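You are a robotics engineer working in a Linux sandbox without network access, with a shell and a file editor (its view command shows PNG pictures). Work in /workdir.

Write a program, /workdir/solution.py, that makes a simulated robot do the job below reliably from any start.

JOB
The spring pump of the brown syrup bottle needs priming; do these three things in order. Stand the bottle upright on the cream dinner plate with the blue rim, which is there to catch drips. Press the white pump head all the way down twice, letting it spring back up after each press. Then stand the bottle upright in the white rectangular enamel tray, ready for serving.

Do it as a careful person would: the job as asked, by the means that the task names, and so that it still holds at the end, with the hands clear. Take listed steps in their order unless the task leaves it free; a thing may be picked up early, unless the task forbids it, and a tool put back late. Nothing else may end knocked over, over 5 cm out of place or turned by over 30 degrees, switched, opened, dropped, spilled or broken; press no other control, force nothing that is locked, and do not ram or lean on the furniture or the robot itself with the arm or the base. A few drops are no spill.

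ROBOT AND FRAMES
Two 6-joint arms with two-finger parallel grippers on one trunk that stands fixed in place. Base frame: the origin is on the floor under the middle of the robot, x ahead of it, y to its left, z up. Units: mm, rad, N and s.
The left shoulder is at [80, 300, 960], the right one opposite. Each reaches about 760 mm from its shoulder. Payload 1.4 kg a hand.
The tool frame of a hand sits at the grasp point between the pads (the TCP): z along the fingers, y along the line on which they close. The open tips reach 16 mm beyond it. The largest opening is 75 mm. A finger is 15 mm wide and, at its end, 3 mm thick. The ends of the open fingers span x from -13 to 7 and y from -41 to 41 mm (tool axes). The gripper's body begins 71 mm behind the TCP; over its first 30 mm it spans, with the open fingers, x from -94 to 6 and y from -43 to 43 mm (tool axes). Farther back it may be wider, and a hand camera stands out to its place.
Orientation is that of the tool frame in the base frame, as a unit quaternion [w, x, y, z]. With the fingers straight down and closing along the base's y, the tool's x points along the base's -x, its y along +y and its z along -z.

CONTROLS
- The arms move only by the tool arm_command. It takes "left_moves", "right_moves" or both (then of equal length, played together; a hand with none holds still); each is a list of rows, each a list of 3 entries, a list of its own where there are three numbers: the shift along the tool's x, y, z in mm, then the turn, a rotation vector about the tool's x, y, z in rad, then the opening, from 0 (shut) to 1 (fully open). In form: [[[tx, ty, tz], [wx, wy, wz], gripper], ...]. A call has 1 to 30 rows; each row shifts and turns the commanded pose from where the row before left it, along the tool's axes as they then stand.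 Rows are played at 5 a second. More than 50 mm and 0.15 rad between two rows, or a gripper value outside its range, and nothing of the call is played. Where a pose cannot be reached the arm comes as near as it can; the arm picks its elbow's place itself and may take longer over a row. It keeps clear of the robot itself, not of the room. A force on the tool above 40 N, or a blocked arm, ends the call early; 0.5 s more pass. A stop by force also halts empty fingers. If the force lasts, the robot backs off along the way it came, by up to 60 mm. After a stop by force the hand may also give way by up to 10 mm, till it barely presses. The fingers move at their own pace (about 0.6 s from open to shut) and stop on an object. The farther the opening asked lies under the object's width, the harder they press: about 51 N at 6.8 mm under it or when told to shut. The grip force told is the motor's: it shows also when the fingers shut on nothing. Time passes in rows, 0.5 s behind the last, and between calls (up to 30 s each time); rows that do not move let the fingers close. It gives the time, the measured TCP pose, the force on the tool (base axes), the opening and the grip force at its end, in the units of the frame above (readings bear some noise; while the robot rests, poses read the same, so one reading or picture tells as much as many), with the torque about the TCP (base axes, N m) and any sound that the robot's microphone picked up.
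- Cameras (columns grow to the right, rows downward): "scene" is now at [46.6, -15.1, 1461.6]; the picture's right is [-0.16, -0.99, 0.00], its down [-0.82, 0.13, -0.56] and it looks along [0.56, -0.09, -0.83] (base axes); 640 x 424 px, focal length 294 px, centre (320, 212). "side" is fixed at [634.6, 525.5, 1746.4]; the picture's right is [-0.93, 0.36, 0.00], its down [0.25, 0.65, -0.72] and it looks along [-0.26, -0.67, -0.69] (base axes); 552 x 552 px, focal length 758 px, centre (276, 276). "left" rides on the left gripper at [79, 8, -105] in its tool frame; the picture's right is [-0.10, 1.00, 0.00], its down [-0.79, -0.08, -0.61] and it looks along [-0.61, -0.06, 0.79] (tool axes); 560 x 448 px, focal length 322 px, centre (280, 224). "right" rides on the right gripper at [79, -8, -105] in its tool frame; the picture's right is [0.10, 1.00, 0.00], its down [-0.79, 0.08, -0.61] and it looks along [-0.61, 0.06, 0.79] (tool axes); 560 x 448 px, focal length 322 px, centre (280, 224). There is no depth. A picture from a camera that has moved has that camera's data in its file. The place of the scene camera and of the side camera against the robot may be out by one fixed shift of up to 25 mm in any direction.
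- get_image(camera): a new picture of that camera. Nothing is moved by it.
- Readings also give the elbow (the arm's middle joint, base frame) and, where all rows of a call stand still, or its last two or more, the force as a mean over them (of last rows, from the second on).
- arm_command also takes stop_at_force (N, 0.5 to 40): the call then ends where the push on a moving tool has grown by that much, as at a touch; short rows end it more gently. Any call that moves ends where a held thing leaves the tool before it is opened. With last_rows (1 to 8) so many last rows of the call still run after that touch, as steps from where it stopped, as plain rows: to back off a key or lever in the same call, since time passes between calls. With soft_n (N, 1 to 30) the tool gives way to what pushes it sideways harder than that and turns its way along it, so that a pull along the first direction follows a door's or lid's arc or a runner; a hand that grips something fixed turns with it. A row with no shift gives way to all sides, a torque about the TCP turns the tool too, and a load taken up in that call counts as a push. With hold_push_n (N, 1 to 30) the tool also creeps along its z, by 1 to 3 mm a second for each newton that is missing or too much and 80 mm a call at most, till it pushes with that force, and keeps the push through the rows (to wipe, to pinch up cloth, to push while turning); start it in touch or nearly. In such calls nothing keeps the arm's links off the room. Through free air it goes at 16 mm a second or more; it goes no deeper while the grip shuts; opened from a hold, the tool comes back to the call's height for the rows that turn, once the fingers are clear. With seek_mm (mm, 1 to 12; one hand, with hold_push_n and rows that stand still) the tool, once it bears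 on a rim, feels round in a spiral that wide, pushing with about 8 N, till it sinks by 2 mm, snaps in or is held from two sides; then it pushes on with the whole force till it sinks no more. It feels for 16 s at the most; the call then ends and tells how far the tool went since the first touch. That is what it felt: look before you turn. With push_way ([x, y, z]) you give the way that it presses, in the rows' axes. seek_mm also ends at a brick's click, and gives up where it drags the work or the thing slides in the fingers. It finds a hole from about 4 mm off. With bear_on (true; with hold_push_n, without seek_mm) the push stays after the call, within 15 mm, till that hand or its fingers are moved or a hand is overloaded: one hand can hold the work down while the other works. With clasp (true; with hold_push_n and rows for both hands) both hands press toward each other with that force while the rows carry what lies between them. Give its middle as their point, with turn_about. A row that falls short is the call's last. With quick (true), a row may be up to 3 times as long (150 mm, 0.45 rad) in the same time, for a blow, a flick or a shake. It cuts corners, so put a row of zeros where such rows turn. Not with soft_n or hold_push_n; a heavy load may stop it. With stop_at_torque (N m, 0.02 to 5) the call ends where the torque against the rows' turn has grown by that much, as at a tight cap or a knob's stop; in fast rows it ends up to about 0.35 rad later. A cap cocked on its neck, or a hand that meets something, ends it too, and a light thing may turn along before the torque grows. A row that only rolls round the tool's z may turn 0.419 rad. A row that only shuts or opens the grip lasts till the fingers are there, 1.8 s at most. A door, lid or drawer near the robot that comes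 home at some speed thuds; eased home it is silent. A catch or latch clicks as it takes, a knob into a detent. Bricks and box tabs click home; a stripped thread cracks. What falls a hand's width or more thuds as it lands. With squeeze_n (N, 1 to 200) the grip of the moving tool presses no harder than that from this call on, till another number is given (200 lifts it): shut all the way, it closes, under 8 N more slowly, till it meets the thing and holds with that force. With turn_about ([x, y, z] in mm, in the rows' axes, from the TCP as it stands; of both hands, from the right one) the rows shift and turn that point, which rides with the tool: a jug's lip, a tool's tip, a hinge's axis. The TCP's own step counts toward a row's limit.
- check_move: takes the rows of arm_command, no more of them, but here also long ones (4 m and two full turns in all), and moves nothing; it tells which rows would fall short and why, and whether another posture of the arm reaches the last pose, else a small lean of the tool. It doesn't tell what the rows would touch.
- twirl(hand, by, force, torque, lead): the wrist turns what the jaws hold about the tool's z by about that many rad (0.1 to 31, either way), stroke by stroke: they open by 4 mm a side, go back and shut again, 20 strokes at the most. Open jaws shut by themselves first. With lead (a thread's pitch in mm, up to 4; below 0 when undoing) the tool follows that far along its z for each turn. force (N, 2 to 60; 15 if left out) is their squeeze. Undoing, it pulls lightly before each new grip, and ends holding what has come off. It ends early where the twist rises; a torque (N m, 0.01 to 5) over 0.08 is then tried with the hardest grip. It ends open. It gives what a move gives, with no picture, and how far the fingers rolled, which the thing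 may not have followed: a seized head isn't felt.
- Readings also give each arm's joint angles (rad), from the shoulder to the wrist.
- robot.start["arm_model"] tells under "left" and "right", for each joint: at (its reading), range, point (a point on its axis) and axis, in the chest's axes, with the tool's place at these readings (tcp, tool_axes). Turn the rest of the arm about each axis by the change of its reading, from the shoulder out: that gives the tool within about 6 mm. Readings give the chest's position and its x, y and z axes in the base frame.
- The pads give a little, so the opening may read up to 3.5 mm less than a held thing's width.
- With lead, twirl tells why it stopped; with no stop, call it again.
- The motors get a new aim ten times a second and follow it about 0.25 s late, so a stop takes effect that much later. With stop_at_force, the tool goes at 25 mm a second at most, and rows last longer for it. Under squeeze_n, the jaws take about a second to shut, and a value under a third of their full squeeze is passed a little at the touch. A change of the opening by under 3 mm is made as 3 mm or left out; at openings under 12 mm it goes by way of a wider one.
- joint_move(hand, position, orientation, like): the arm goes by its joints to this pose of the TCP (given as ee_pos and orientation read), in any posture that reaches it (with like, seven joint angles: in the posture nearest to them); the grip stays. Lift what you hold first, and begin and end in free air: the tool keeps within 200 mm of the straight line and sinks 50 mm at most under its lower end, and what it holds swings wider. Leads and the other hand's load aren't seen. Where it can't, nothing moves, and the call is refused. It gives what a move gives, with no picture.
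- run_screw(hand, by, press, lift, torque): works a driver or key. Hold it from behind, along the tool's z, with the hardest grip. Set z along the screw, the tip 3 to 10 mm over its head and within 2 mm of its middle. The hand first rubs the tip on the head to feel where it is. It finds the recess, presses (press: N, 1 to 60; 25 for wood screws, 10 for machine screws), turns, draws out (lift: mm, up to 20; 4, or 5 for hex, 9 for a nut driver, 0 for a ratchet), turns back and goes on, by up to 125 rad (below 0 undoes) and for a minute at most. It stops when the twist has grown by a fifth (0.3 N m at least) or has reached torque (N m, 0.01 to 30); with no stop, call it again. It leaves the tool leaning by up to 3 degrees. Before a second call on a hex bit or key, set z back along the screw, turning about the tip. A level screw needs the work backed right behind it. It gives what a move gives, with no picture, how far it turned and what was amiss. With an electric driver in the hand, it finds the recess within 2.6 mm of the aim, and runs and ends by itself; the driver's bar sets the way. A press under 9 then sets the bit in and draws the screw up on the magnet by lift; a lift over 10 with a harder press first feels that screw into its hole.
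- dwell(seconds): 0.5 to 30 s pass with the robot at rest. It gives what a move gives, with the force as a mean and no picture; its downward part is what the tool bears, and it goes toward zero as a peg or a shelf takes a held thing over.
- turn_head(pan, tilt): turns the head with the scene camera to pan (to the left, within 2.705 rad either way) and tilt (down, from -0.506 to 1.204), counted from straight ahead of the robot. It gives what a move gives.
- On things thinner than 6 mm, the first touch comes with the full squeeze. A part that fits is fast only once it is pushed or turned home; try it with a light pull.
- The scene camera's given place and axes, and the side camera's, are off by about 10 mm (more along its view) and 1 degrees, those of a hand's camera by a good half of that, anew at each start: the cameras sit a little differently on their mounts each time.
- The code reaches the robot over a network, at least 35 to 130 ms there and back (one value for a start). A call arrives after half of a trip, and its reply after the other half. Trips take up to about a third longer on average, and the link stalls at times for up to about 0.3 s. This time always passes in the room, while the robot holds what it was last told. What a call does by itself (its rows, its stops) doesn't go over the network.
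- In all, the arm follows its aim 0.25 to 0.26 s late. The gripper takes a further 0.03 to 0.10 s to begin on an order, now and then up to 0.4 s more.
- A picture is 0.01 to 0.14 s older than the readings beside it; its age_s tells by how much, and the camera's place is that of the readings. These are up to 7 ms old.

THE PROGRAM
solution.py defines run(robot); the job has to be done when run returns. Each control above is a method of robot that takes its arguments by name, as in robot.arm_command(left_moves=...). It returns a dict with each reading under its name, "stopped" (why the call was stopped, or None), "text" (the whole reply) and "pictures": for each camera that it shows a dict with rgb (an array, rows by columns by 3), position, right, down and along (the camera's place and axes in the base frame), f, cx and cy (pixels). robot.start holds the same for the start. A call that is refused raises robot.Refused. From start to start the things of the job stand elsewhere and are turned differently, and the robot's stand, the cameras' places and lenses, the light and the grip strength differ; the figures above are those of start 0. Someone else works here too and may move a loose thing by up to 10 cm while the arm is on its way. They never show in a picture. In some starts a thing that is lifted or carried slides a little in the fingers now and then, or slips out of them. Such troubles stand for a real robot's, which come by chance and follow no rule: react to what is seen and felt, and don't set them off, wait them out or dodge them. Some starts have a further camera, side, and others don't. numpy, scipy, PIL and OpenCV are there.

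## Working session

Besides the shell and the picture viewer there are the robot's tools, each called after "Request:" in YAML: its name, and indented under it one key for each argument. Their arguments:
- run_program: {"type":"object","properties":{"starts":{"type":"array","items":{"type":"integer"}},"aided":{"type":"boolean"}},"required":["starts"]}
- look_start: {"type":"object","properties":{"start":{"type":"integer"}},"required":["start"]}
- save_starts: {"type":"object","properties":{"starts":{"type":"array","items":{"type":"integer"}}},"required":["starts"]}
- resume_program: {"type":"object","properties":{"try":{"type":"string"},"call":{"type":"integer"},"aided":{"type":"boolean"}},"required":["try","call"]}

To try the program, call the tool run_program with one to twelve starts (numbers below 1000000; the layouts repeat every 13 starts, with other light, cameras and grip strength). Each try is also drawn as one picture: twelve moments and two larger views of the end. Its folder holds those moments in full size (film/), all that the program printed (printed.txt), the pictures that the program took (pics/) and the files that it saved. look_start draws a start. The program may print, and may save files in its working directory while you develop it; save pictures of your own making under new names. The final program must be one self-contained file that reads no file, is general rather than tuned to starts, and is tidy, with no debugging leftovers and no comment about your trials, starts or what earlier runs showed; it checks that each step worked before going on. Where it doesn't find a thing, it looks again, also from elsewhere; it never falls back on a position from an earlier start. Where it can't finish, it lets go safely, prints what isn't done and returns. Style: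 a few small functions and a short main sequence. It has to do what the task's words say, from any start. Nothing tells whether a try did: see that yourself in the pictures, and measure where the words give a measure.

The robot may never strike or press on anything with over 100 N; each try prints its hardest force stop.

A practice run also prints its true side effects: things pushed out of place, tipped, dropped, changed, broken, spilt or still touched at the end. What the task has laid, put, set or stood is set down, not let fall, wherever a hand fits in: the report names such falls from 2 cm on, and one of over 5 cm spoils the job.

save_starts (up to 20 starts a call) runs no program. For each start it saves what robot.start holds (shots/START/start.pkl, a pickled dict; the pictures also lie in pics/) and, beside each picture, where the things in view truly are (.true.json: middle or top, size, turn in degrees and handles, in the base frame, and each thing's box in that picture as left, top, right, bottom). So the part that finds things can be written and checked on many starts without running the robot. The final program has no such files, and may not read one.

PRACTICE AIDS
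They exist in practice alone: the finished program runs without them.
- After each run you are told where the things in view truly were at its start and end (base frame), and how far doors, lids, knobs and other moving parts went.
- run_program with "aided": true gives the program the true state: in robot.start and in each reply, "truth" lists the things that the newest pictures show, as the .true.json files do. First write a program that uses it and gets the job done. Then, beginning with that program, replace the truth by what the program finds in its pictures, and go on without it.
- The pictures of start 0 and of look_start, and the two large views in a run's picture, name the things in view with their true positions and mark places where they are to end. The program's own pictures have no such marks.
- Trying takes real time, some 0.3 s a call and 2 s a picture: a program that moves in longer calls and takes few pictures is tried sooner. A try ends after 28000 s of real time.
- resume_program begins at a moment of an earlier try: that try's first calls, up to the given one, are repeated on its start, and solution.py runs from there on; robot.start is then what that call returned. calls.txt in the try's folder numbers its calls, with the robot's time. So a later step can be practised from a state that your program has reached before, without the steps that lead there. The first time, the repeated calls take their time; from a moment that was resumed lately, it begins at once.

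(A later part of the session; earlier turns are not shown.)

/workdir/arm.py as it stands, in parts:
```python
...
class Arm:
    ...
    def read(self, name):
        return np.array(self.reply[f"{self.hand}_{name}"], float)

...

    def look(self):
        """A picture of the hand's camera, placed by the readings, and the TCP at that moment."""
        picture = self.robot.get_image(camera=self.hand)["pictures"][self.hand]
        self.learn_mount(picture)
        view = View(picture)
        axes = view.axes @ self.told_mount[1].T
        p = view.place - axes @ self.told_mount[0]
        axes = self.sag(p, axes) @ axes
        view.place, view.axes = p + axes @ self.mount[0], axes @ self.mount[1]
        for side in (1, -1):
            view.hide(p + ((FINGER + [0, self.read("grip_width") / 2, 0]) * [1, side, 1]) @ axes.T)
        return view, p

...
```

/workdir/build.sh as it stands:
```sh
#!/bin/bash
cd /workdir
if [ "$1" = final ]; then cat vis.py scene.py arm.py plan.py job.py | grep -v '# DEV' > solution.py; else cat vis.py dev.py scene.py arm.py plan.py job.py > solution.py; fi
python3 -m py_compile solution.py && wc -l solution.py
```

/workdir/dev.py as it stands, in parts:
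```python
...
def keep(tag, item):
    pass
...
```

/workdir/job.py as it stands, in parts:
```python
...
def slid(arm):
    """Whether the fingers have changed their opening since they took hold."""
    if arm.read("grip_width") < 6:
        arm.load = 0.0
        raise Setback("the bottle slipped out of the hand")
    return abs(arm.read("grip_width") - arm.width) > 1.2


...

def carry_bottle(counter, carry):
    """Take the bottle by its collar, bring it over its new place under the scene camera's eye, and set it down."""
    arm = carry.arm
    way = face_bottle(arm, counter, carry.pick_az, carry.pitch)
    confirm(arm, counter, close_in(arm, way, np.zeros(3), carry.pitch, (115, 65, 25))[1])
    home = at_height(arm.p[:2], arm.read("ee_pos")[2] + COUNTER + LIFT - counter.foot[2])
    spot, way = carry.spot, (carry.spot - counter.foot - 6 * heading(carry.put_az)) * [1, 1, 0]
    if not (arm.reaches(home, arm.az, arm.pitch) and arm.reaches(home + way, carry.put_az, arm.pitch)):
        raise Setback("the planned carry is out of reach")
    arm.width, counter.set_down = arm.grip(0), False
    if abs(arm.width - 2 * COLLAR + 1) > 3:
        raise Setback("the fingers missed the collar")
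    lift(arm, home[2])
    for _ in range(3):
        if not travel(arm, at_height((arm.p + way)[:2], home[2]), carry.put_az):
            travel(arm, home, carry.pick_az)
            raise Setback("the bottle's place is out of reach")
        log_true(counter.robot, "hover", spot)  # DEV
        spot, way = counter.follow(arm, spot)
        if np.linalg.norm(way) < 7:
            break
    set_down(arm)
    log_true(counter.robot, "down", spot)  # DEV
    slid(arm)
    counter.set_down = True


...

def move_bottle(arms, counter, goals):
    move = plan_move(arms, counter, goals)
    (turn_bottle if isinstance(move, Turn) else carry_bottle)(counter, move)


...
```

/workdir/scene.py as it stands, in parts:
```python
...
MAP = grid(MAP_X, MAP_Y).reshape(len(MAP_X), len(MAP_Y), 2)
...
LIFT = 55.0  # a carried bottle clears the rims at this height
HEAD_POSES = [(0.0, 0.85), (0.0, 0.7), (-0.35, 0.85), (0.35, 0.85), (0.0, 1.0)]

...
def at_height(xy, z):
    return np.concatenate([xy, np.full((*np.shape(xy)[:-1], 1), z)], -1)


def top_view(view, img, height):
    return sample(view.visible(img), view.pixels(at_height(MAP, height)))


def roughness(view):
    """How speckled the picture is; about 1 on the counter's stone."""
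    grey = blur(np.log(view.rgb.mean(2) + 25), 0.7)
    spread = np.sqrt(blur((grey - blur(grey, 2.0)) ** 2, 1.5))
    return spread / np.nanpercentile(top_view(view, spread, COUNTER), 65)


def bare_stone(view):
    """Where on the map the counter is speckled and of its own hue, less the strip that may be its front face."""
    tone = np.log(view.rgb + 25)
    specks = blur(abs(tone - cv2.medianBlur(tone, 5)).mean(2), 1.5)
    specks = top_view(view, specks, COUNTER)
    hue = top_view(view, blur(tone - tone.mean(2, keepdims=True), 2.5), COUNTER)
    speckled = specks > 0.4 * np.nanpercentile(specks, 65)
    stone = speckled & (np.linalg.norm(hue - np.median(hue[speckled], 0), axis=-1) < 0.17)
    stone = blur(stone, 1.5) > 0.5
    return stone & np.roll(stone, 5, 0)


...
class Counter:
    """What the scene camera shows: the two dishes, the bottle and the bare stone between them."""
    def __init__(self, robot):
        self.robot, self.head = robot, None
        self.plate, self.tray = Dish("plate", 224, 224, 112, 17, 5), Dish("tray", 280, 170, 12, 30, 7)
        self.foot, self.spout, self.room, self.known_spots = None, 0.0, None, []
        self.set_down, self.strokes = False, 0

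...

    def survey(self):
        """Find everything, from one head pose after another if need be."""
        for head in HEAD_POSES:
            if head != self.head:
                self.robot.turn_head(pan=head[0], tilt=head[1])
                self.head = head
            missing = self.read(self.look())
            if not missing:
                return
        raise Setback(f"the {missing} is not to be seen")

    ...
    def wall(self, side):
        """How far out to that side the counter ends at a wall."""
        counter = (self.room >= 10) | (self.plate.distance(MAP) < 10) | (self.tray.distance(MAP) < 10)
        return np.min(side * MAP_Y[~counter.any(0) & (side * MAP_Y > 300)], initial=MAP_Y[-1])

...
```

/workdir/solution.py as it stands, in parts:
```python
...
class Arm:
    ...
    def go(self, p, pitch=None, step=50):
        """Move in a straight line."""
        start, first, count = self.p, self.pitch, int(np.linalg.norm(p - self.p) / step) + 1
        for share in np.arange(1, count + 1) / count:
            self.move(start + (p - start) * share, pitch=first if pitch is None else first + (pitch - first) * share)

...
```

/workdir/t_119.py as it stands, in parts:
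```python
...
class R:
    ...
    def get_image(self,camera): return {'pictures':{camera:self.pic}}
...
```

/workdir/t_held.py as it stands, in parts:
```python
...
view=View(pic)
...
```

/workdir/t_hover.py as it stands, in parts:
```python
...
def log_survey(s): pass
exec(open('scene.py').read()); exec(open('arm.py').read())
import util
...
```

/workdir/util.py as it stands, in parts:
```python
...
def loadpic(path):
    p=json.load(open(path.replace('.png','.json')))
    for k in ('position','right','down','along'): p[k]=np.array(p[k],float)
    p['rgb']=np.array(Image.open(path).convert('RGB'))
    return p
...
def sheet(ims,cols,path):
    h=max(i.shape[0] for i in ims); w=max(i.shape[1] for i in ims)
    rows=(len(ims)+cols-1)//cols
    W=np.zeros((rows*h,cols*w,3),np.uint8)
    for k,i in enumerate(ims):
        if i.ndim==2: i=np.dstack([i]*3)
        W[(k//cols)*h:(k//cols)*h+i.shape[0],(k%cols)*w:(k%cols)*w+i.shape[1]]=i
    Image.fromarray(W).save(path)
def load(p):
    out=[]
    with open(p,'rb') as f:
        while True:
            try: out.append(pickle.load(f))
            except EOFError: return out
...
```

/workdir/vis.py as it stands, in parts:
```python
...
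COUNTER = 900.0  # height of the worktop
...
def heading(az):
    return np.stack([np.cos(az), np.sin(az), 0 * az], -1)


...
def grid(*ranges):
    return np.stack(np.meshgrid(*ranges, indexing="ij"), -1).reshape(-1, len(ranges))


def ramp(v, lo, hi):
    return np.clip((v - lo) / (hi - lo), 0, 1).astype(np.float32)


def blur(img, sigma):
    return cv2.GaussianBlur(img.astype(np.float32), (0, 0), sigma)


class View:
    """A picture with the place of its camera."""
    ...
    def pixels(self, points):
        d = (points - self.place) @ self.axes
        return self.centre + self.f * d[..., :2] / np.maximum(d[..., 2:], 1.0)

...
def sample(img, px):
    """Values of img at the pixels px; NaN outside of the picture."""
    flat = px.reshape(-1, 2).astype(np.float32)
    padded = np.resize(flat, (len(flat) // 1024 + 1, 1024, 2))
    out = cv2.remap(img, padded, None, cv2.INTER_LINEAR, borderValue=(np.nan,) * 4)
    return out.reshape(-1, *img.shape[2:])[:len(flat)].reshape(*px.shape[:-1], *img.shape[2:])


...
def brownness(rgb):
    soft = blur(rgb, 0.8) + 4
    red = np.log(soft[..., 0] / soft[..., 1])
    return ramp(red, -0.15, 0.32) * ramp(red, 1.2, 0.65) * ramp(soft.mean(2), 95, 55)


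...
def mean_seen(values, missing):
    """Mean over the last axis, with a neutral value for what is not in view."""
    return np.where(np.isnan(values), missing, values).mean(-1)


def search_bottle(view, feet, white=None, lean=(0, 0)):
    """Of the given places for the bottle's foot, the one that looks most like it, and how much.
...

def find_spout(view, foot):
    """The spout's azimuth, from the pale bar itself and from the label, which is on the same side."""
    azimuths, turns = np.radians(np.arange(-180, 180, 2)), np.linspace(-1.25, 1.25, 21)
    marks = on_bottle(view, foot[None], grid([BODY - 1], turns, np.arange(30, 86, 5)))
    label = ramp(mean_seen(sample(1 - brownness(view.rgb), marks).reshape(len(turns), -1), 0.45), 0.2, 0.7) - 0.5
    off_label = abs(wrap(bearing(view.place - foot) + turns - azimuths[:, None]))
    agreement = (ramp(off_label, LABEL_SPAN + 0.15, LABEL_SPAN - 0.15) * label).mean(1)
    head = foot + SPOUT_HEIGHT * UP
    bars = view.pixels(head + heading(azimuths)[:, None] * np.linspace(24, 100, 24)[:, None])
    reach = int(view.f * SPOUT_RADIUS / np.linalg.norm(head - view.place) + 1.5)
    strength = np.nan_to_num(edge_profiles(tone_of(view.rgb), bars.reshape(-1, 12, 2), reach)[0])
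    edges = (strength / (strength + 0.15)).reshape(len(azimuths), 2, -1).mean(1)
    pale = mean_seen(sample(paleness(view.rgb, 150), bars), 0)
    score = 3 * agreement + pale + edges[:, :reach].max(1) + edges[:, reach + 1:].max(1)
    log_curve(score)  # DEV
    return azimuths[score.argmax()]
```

```bash
cd /workdir && mkdir -p old/ctx8 && cp vis.py scene.py arm.py plan.py job.py solution.py old/ctx8/ && python3 - <<'E'
import re
s=open('scene.py').read()
s=s.replace('''HEAD_POSES = [''','''STONE = np.array([119.0, 109.0, 97.0])  # the counter's colour in neutral light
HEAD_POSES = [''')
s=s.replace('''def bare_stone(view):''','''def balanced(view):
    """The view with its exposure and colour cast evened out on the counter's stone."""
    stone = (top_view(view, roughness(view), COUNTER) > 0.8) & (abs(MAP - [640, 0]) < [150, 500]).all(-1)
    if stone.any():
        view.rgb *= np.clip(STONE / np.median(top_view(view, blur(view.rgb, 2.5), COUNTER)[stone], 0), 0.6, 1.7)
    return view


def bare_stone(view):''')
print(s[s.index('    def look(self)'):s.index('    def survey')])
open('scene.py','w').write(s)
v=open('vis.py').read()
print(v[v.index('def find_spout'):])
E
python3 - <<'E'
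import pickle,numpy as np
P=pickle.load(open('/workdir/spout_cases.pkl','rb'))
S=np.array([p[2] for p in P]); G=np.array([119,109,97.])/S
print(G.min(0),G.max(0),np.percentile(G.mean(1),[0,5,25,50,75,95,100]))
E
ls t_held.py t_hover.py; cat t_hover.py; cat t_false.py | head -40
```

```text
    def look(self):
        picture = self.robot.get_image(camera="scene")["pictures"]["scene"]
        keep("scene", picture)  # DEV
        return View(picture)


def find_spout(view, foot):
    """The spout's azimuth, from the pale bar itself and from the label, which is on the same side."""
    azimuths, turns = np.radians(np.arange(-180, 180, 2)), np.linspace(-1.25, 1.25, 21)
    marks = on_bottle(view, foot[None], grid([BODY - 1], turns, np.arange(30, 86, 5)))
    label = ramp(mean_seen(sample(1 - brownness(view.rgb), marks).reshape(len(turns), -1), 0.45), 0.2, 0.7) - 0.5
    off_label = abs(wrap(bearing(view.place - foot) + turns - azimuths[:, None]))
    agreement = (ramp(off_label, LABEL_SPAN + 0.15, LABEL_SPAN - 0.15) * label).mean(1)
    head = foot + SPOUT_HEIGHT * UP
    bars = view.pixels(head + heading(azimuths)[:, None] * np.linspace(24, 100, 24)[:, None])
    reach = int(view.f * SPOUT_RADIUS / np.linalg.norm(head - view.place) + 1.5)
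    strength = np.nan_to_num(edge_profiles(tone_of(view.rgb), bars.reshape(-1, 12, 2), reach)[0])
    edges = (strength / (strength + 0.15)).reshape(len(azimuths), 2, -1).mean(1)
    pale = mean_seen(sample(paleness(view.rgb, 150), bars), 0)
    score = 3 * agreement + pale + edges[:, :reach].max(1) + edges[:, reach + 1:].max(1)
    log_curve(score)  # DEV
    return azimuths[score.argmax()]

[0.6924157  0.69086996 0.68161146] [1.28647927 1.29787391 1.32462363] [0.68829904 0.81913914 0.90304634 0.99775012 1.08176208 1.22919719
 1.28786221]
t_held.py
t_hover.py
import sys,glob,re,copy,time
exec(open('vis.py').read())
L=[]
def log(*a): L.append(a)
def log_curve(s): pass
def log_survey(s): pass
exec(open('scene.py').read()); exec(open('arm.py').read())
import util
np.set_printoptions(precision=0,suppress=True,linewidth=200)
rng=np.random.default_rng(1)
ims=[]
def ball(p,r): return p+r*unit(grid(*[[-1.,0,1]]*3)[np.arange(27)!=13])
for run in sorted(glob.glob(sys.argv[1])):
    c=Counter(None); S=util.shots(run); sv={s['n'] for f,s in util.surveys(run)}
    txt=open(run+'/log.txt').read().split('\n')
    hov=[]
    for i,l in enumerate(txt):
        if l.startswith('  hover'):
            w=txt[i-1].split(); hov.append((int(w[0]),{'l':'left','r':'right'}[w[1]],np.array(re.findall(r'-?[\d.]+',l)[:3],float),np.array(re.findall(r'-?[\d.]+',txt[i-1])[2:7],float)))
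    for f,s in S:
        if s['n'] in sv: c.read(View(util.loadpic(f)))
        for n,hand,spot,pose in hov:
            if s['camera']=='scene' and n<s['n']<=n+2 and spot[2]>901:
                d=c.plate if spot[2]<906 else c.tray
                out=''
                for hide in (0,1):
                    v=View(util.loadpic(f)); r=s['reads']
                    if hide:
                        p=pose[:3]; ax=tool_axes(*np.radians(pose[3:])); q=joints_of(hand,p,ax)
                        foot=at_height(spot[:2],COUNTER+LIFT if 'LIFT' in globals() else 955)
                        off=p-foot-GRIP*UP
                        w=p+ax@WRIST-off; e=arm_base(hand)+(20+UPPER_ARM*np.sin(q[1]))*heading(q[0])+UPPER_ARM*np.cos(q[1])*UP-off
                        v.hide(np.vstack([ball(foot+30*UP,60),ball(foot+170*UP,35)]))
                        v.hide(np.vstack([ball(p-off,25),ball(w,75)]))
                        v.hide(np.vstack([ball(e,55),ball(w,65)]))
                        im=v.rgb.copy(); im[v.hidden>0]*=[1,.6,.6]; ims.append(im.astype(np.uint8))
                    for sh in (0,80):
                        e=copy.deepcopy(d); e.middle=e.middle+sh*heading(rng.uniform(0,6.3)); L.clear()
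                        ok=e.find(v); out+=f' | {int(ok)} {(e.middle-d.middle)[:2] if ok else ""} {L[-1][-1][-15:]}'
                print(run[-6:],s['n'],d.name,out)
util.sheet([cv2.resize(i,None,fx=.6,fy=.6,interpolation=cv2.INTER_AREA) for i in ims],4,'tmp_hover.png')
for f in ('vis','scene'): exec(open(f+'.py').read())
from util import *
np.set_printoptions(precision=1,suppress=True,linewidth=200)
def log(*a): pass
keep=log_curve=log_survey=log
n=0
for f,s in shots('runs/018_start2'):
    if s['camera']=='scene' and s['n']>245:
        n+=1
        if n%3: continue
        v=View(loadpic(f))
        foot, score = search_bottle(v, grid(np.arange(345, 800, 5.0), np.arange(-620, 620, 4.0), [COUNTER]), 200)
        fit = fit_bottle(v, [foot + GRIP * UP], 0.02)
        print(f,foot,'%.2f %.2f'%(score,fit.support))
```

```bash
cd /workdir && python3 - <<'E'
s=open('scene.py').read()
s=s.replace('''        picture = self.robot.get_image(camera="scene")["pictures"]["scene"]
        keep("scene", picture)  # DEV
        return View(picture)
''','''        return balanced(View(self.robot.get_image(camera="scene")["pictures"]["scene"]))
''')
open('scene.py','w').write(s)
v=open('vis.py').read()
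v=v.replace('''    label = ramp(mean_seen(sample(1 - brownness(view.rgb), marks).reshape(len(turns), -1), 0.45), 0.2, 0.7) - 0.5
''','''    paper = sample(ramp(blur(view.rgb[..., 1], 0.8), 55, 95), marks).reshape(len(turns), -1)
    label = ramp(mean_seen(paper, 0.45), 0.2, 0.7) - 0.5
''')
open('vis.py','w').write(v)
E
./build.sh final
cat > t_reg.py <<'E'
"""Old against new perception on every scene picture of unaided runs."""
import sys,re,os,glob,pickle,importlib.util,numpy as np,util
from multiprocessing import Pool
def mod(p,n):
    sp=importlib.util.spec_from_file_location(n,p); m=importlib.util.module_from_spec(sp); sp.loader.exec_module(m); return m
OLD,NEW=mod('old/ctx8/solution.py','o'),mod('solution.py','n')
def pics(d):
    fs=[f for f in sorted(glob.glob(d+'/pics/*.png'),key=lambda f:int(os.path.basename(f).split('_')[0])) if not os.path.basename(f).startswith('000')]
    it=iter(fs); seq=''; out=[]
    for c in [l.split()[3] for l in open(d+'/calls.txt') if l[0].isdigit()]:
        k={'joint_move':'j','arm_command':'a','turn_head':'t'}.get(c)
        if not k:
            f=next(it); k='S' if 'scene' in f else 'h'
            if k=='S': out.append((f,'survey' if re.search(r'(aaj{1,8}|t)$',seq) else 'follow' if re.search(r'jjS?j*$',seq) else 'confirm'))
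        seq+=k
    return out
def one(d):
    res=[]; P=pics(d)
    for M in (OLD,NEW):
        c=M.Counter(None); rows=[]
        get=lambda f:(M.balanced if M is NEW else lambda v:v)(M.View(util.loadpic(f)))
        for f,kind in P:
            if kind=='survey':
                miss=c.read(get(f)); rows.append(dict(f=f,kind=kind,miss=miss,foot=c.foot,spout=c.spout,plate=c.plate.middle,tray=c.tray.middle,yaw=c.tray.yaw,room=c.room,walls=None if miss else (c.wall(1),c.wall(-1))))
            else: rows.append(dict(f=f,kind=kind))
        for i,r in enumerate(rows):
            if r['kind']=='survey': continue
            if r['kind']=='follow':
                nx=next((q for q in rows[i:] if q['kind']=='survey' and not q['miss']),None)
                if nx is None: continue
                near,reach=M.at_height(nx['foot'][:2],M.COUNTER+M.LIFT),45
            else: near,reach=next(q for q in rows[i::-1] if q['kind']=='survey')['foot'],15
            span=np.arange(-reach,reach+1,2.5); foot,score=M.search_bottle(get(r['f']),near+M.grid(span,span,[0])); r.update(off=(foot-near)[:2],score=score)
        res.append(rows)
    return res
if __name__=='__main__':
    with Pool(2) as p: R=p.map(one,sys.argv[2:],1)
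    pickle.dump(R,open(sys.argv[1],'wb'))
E
time timeout 570 python3 t_reg.py reg1.pkl runs/03[01]_start*
```

```text
1098 solution.py
real	4m24.190s
user	8m36.618s
sys	0m3.366s
```

```bash
cd /workdir && cat > t_reg2.py <<'E'
import pickle,sys,numpy as np
np.set_printoptions(precision=2,suppress=True,linewidth=200)
R=sum((pickle.load(open(f,'rb')) for f in sys.argv[1:]),[])
wrap=lambda a:(a+np.pi)%(2*np.pi)-np.pi
D=[];G={'follow':[],'confirm':[]}
for old,new in R:
    for o,n in zip(old,new):
        tag=o['f'][5:].replace('pics/','')[:-10]
        if o['kind']=='survey':
            if o['miss'] or n['miss']: print('miss',tag,o['miss'],n['miss']); continue
            d=[np.linalg.norm(o[k]-n[k]) for k in ('foot','plate','tray')]+[abs(np.degrees(wrap(o['spout']-n['spout']))),((o['room']>52)!=(n['room']>52)).sum()*25e-2,(n['room']>52).sum()*25e-2-(o['room']>52).sum()*25e-2,abs(np.subtract(o['walls'],n['walls'])).max()]
            D.append(d)
            if max(d[:3])>10 or d[3]>12 or d[6]>15: print(tag,np.array(d),np.degrees([o['spout'],n['spout']]),o['walls'],n['walls'])
        elif 'score' in o and 'score' in n:
            G[o['kind']].append((o['score'],n['score'],np.linalg.norm(o['off']),np.linalg.norm(n['off']),np.linalg.norm(o['off']-n['off'])))
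print(len(D)); print(np.percentile(D,[5,50,95,100],axis=0))
for k,g in G.items():
    if g: print(k,len(g)); print(np.percentile(g,[0,5,25,50,95,100],axis=0))
E
python3 t_reg2.py reg1.pkl
```

```text
031_start139/291 [ 0.05  0.    0.71 54.   13.    2.    0.  ] [-126.  -72.] (np.float64(700.0), np.float64(490.0)) (np.float64(700.0), np.float64(490.0))
031_start141/189 [  0.05   0.     0.   160.    16.25  16.25   0.  ] [144. -56.] (np.float64(700.0), np.float64(595.0)) (np.float64(700.0), np.float64(595.0))
031_start141/308 [  0.02   0.     0.   146.    17.5   17.5    0.  ] [144. -70.] (np.float64(700.0), np.float64(595.0)) (np.float64(700.0), np.float64(595.0))
031_start141/368 [380.53   1.94   0.01 142.   224.5  105.5    0.  ] [  12. -130.] (np.float64(700.0), np.float64(605.0)) (np.float64(700.0), np.float64(605.0))
031_start141/627 [  0.02   0.     0.   172.    20.25  19.75   0.  ] [-136.   36.] (np.float64(700.0), np.float64(595.0)) (np.float64(700.0), np.float64(595.0))
031_start147/261 [  0.01   0.     0.   146.    26.75  25.75   0.  ] [-142.    4.] (np.float64(700.0), np.float64(610.0)) (np.float64(700.0), np.float64(610.0))
132
[[  0.     0.     0.     0.     0.89 -36.75   0.  ]
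 [  0.02   0.     0.     0.     8.25  -0.25   0.  ]
 [  1.29   0.48   0.56   4.    46.    22.69   0.  ]
 [380.53   2.03   3.33 172.   224.5  105.5   10.  ]]
follow 166
[[ 0.19  0.19  0.    0.    0.  ]
 [ 0.26  0.26  2.5   2.5   0.  ]
 [ 1.17  1.15  5.59  5.59  0.  ]
 [ 1.4   1.39 15.91 14.76  0.  ]
 [ 1.86  1.86 58.58 58.58  4.63]
 [ 2.09  2.08 63.64 63.64 82.5 ]]
confirm 10
[[ 0.35  0.34  2.5   2.5   0.  ]
 [ 0.48  0.45  2.5   2.97  0.  ]
 [ 0.79  0.74  3.54  3.54  0.  ]
 [ 1.15  1.14  5.59  5.3   0.  ]
 [ 1.76  1.76 16.43 16.43  8.14]
 [ 1.79  1.78 16.77 16.77 12.75]]
```

```bash
cd /workdir && time timeout 575 python3 t_reg.py reg2.pkl runs/02[56]_start* && python3 t_reg2.py reg2.pkl
```

```text
025_start105/200 [ 0.02  0.    0.   60.    0.5   0.    0.  ] [-90. -30.] (np.float64(700.0), np.float64(445.0)) (np.float64(700.0), np.float64(445.0))
025_start105/281 [ 0.01  0.    0.   56.    3.25 -3.25  0.  ] [-90. -34.] (np.float64(700.0), np.float64(450.0)) (np.float64(700.0), np.float64(450.0))
177
[[  0.     0.     0.     0.     0.5  -62.7    0.  ]
 [  0.02   0.     0.     0.     5.5   -1.     0.  ]
 [  1.18   0.57   0.63   2.    63.9    7.8    0.  ]
 [  4.08   2.08   2.53  60.   126.75 121.25   5.  ]]
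follow 175
[[ 0.19  0.19  0.    0.    0.  ]
 [ 0.28  0.27  2.5   2.5   0.  ]
 [ 1.29  1.27  7.91  7.91  0.  ]
 [ 1.49  1.48 15.81 15.81  0.  ]
 [ 1.87  1.88 54.08 54.08  3.54]
 [ 2.13  2.11 63.64 63.64 74.58]]
confirm 11
[[ 1.23  1.28  0.    0.    0.  ]
 [ 1.28  1.29  0.    0.    0.  ]
 [ 1.38  1.34  2.5   1.25  0.  ]
 [ 1.45  1.42  2.5   2.5   0.  ]
 [ 1.77  1.75 10.27 10.27  4.79]
 [ 1.77  1.77 13.46 13.46  7.07]]
real	6m8.294s
user	11m28.421s
sys	0m6.389s
```

```bash
cd /workdir && cat > t_reg3.py <<'E'
import pickle,sys,numpy as np,cv2,util,solution as S
R=sum((pickle.load(open(f,'rb')) for f in sys.argv[1:]),[]); ims=[]
for old,new in R:
    for o,n in zip(old,new):
        if o['kind']=='survey' and not(o['miss'] or n['miss']) and abs(S.wrap(o['spout']-n['spout']))>0.2:
            v=S.balanced(S.View(util.loadpic(o['f']))); im=cv2.resize(np.clip(v.rgb,0,255).astype(np.uint8),None,fx=2.5,fy=2.5,interpolation=cv2.INTER_CUBIC)
            for r,col in ((o,(255,0,0)),(n,(0,255,0))): cv2.circle(im,tuple((2.5*v.pixels(r['foot']+184*S.UP+105*S.heading(np.float64(r['spout'])))+0.75).round().astype(int).tolist()),5,col,1)
            x,y=(2.5*v.pixels(n['foot']+120*S.UP)).astype(int); t=np.ascontiguousarray(im[max(y-150,0):y+110,x-155:x+155]); cv2.putText(t,o['f'][5:].replace('pics/','')[:-10],(3,t.shape[0]-6),0,0.45,(255,255,0),1); ims.append(t)
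util.sheet(ims,4,'m1.png'); print(len(ims))
E
python3 t_reg3.py reg1.pkl reg2.pkl
```

```text
8
```

View /workdir/m1.png

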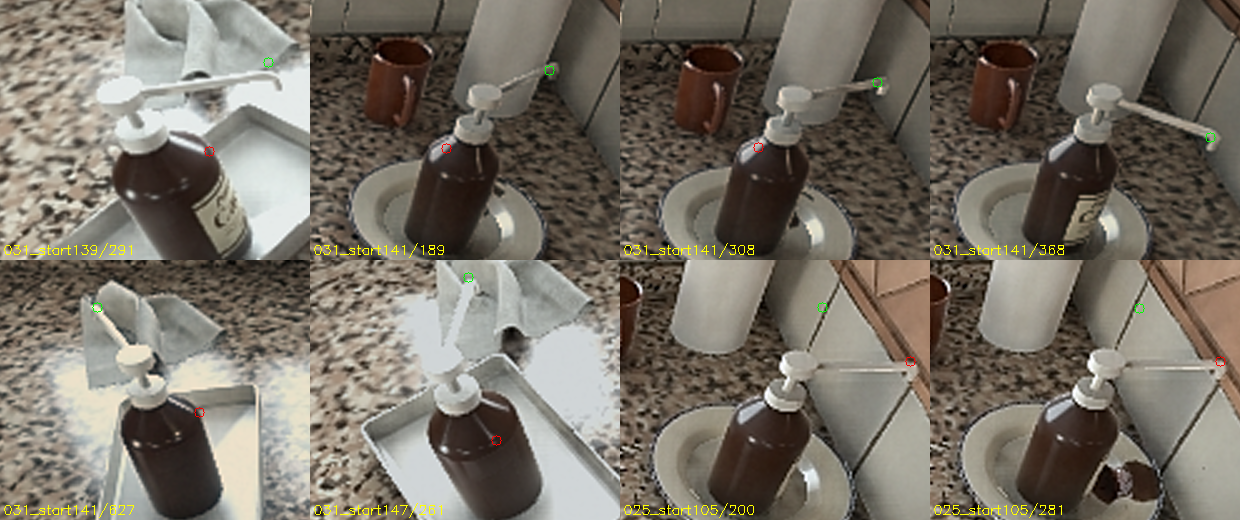

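```bash
cd /workdir && python3 - <<'E'
v=open('vis.py').read()
v=v.replace('''def find_spout(view, foot):
    """The spout's azimuth, from the pale bar itself and from the label, which is on the same side."""
''','''def find_spout(view, foot, expected):
    """The spout's azimuth, from the pale bar itself and from the label on the same side; in doubt, the one expected."""
''')
v=v.replace('''    log_curve(score)  # DEV
''','''    log_curve(score)  # DEV
    if expected is not None:
        score += 0.4 * ramp(abs(wrap(azimuths - expected)), 0.5, 0.3)
''')
open('vis.py','w').write(v)
s=open('scene.py').read()
assert 'find_spout(view, foot)' in s and '= None, 0.0, None, []' in s
s=s.replace('find_spout(view, foot)','find_spout(view, foot, self.spout)').replace('= None, 0.0, None, []','= None, None, None, []')
open('scene.py','w').write(s)
j=open('job.py').read()
print(j[j.index('def carry_bottle'):j.index('def move_bottle')])
E
cat > t_cast5.py <<'E'
for f in ('vis','scene'): exec(open(f+'.py').read())
from util import *
np.set_printoptions(precision=2,suppress=True,linewidth=200)
CURVE=[]
def log_curve(s): CURVE.append(s.copy())
AZ=np.radians(np.arange(-180,180,2))
P=[(f,az,foot) for f,az,s,foot in pickle.load(open('spout_cases.pkl','rb'))]
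for old,new in pickle.load(open('reg1.pkl','rb'))+pickle.load(open('reg2.pkl','rb')):
    for o,n in zip(old,new):
        if o['kind']=='survey' and not o['miss']: P.append((o['f'],np.degrees((o if 'start105' in o['f'] else n)['spout']),n['foot']))
R=[]
for f,az,foot in P:
    find_spout(balanced(View(loadpic(f))),foot,None); c=CURVE[-1]; off=abs(wrap(AZ-np.radians(az)))
    R.append((c[off<0.2].max()-c[off>0.5].max(),f[5:].replace('pics/','')[:-10],round(float(az)),round(float(np.degrees(AZ[np.where(off>0.5,c,-9).argmax()])))))
R.sort(); print(len(R)); [print('%.2f'%r[0],*r[1:]) for r in R[:22]]
print('first',[('%.2f'%r[0],r[1]) for r in R if r[1].endswith('/004')][:5])
E
python3 t_cast5.py
```

```text
def carry_bottle(counter, carry):
    """Take the bottle by its collar, bring it over its new place under the scene camera's eye, and set it down."""
    arm = carry.arm
    way = face_bottle(arm, counter, carry.pick_az, carry.pitch)
    confirm(arm, counter, close_in(arm, way, np.zeros(3), carry.pitch, (115, 65, 25))[1])
    home = at_height(arm.p[:2], arm.read("ee_pos")[2] + COUNTER + LIFT - counter.foot[2])
    spot, way = carry.spot, (carry.spot - counter.foot - 6 * heading(carry.put_az)) * [1, 1, 0]
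    if not (arm.reaches(home, arm.az, arm.pitch) and arm.reaches(home + way, carry.put_az, arm.pitch)):
        raise Setback("the planned carry is out of reach")
    arm.width, counter.set_down = arm.grip(0), False
    if abs(arm.width - 2 * COLLAR + 1) > 3:
        raise Setback("the fingers missed the collar")
    lift(arm, home[2])
    for _ in range(3):
        if not travel(arm, at_height((arm.p + way)[:2], home[2]), carry.put_az):
            travel(arm, home, carry.pick_az)
            raise Setback("the bottle's place is out of reach")
        log_true(counter.robot, "hover", spot)  # DEV
        spot, way = counter.follow(arm, spot)
        if np.linalg.norm(way) < 7:
            break
    set_down(arm)
    log_true(counter.robot, "down", spot)  # DEV
    slid(arm)
    counter.set_down = True


def turn_bottle(counter, turn):
    """Put the shut fingertips beside the spout and push it round."""
    arm = turn.arm
    way = face_bottle(arm, counter, turn.az, LOOK_PITCH)
    arm.grip(0)
    close_in(arm, way, turn.start, LOOK_PITCH, (50,))
    start = arm.p
    arm.go(start + turn.end - turn.start, step=20)
    arm.go(start - 30 * heading(turn.az))



548
-0.36 020_start27/144 -82 -40
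-0.17 025_start102/080 -48 -14
-0.13 021_start27/161 -85 -22
-0.10 025_start102/190 -50 -14
-0.10 025_start105/200 -90 -32
-0.02 020_start26/163 -69 -20
-0.01 026_start115/182 -48 -12
0.01 025_start105/281 -90 -34
0.03 019_start1/192 -70 -22
0.05 020_start27/306 -97 -20
0.08 025_start102/139 -48 -12
0.09 026_start118/144 -24 -88
0.09 031_start141/308 -70 -18
0.10 031_start141/308 -74 -18
0.12 025_start102/248 -48 -12
0.12 025_start108/328 20 96
0.13 026_start117/237 -86 -24
0.15 025_start105/145 -42 -92
0.17 027_start118/145 -75 -40
0.18 022_start53/365 -15 78
0.19 025_start104/170 -88 -20
0.22 027_start115/150 -52 -4
first [('0.45', '026_start112/004'), ('0.49', '031_start140/004'), ('0.54', '019_start7/004'), ('0.64', '020_start33/004'), ('0.65', '031_start137/004')]
```

```bash
cd /workdir && python3 - <<'E'
j=open('job.py').read()
j=j.replace('''    slid(arm)
    counter.set_down = True
''','''    slid(arm)
    counter.set_down, counter.spout = True, counter.spout + carry.put_az - carry.pick_az
''')
j=j.replace('''    start = arm.p
    arm.go(start + turn.end - turn.start, step=20)
''','''    start, counter.spout = arm.p, None
    arm.go(start + turn.end - turn.start, step=20)
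''')
open('job.py','w').write(j)
E
./build.sh final && diff old/ctx8/solution.py solution.py; awk 'length>120{print FILENAME": "FNR": "length}' solution.py; grep -n "DEV\|log(\|keep(\|truth" solution.py; grep -n "counter.spout\|self.spout" solution.py
```

```text
1100 solution.py
280,281c280,281
< def find_spout(view, foot):
<     """The spout's azimuth, from the pale bar itself and from the label, which is on the same side."""
---
> def find_spout(view, foot, expected):
>     """The spout's azimuth, from the pale bar itself and from the label on the same side; in doubt, the one expected."""
284c284,285
<     label = ramp(mean_seen(sample(1 - brownness(view.rgb), marks).reshape(len(turns), -1), 0.45), 0.2, 0.7) - 0.5
---
>     paper = sample(ramp(blur(view.rgb[..., 1], 0.8), 55, 95), marks).reshape(len(turns), -1)
>     label = ramp(mean_seen(paper, 0.45), 0.2, 0.7) - 0.5
293a295,296
>     if expected is not None:
>         score += 0.4 * ramp(abs(wrap(azimuths - expected)), 0.5, 0.3)
303a307
> STONE = np.array([119.0, 109.0, 97.0])  # the counter's colour in neutral light
325a330,337
> def balanced(view):
>     """The view with its exposure and colour cast evened out on the counter's stone."""
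>     stone = (top_view(view, roughness(view), COUNTER) > 0.8) & (abs(MAP - [640, 0]) < [150, 500]).all(-1)
>     if stone.any():
>         view.rgb *= np.clip(STONE / np.median(top_view(view, blur(view.rgb, 2.5), COUNTER)[stone], 0), 0.6, 1.7)
>     return view
> 
> 
443c455
<         self.foot, self.spout, self.room, self.known_spots = None, 0.0, None, []
---
>         self.foot, self.spout, self.room, self.known_spots = None, None, None, []
447,448c459
<         picture = self.robot.get_image(camera="scene")["pictures"]["scene"]
<         return View(picture)
---
>         return balanced(View(self.robot.get_image(camera="scene")["pictures"]["scene"]))
468c479
<         self.spout = find_spout(view, foot)
---
>         self.spout = find_spout(view, foot, self.spout)
963c974
<     counter.set_down = True
---
>     counter.set_down, counter.spout = True, counter.spout + carry.put_az - carry.pick_az
972c983
<     start = arm.p
---
>     start, counter.spout = arm.p, None
127:    return blur(np.log(rgb + 25), 0.6)
173:    red = np.log(soft[..., 0] / soft[..., 1])
179:    return ramp(np.log(soft.max(2) / soft.min(2)), 0.3, 0.15) * ramp(soft.mean(2), 0.6 * white, white)
199:    grey = view.visible(blur(np.log(view.rgb.mean(2) + 25), 1.0))
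325:    grey = blur(np.log(view.rgb.mean(2) + 25), 0.7)
340:    tone = np.log(view.rgb + 25)
455:        self.foot, self.spout, self.room, self.known_spots = None, None, None, []
479:        self.spout = find_spout(view, foot, self.spout)
737:    costs = costs[:, 0, turn_index(counter.spout)]
784:    az = wrap(counter.spout + np.pi)
785:    tips = 81 * heading(counter.spout + np.array([-0.48 * np.sign(angle), angle])) + (SPOUT_HEIGHT - 6) * UP
793:    plans = [plan_carry(arms, counter, counter.spout, *goals)]
797:            plans.append((cost + plan_carry(arms, counter, counter.spout + angle, *goals)[0], turn))
974:    counter.set_down, counter.spout = True, counter.spout + carry.put_az - carry.pick_az
983:    start, counter.spout = arm.p, None
1054:    plate, nozzle = counter.plate, counter.foot + NOZZLE * heading(counter.spout)
```

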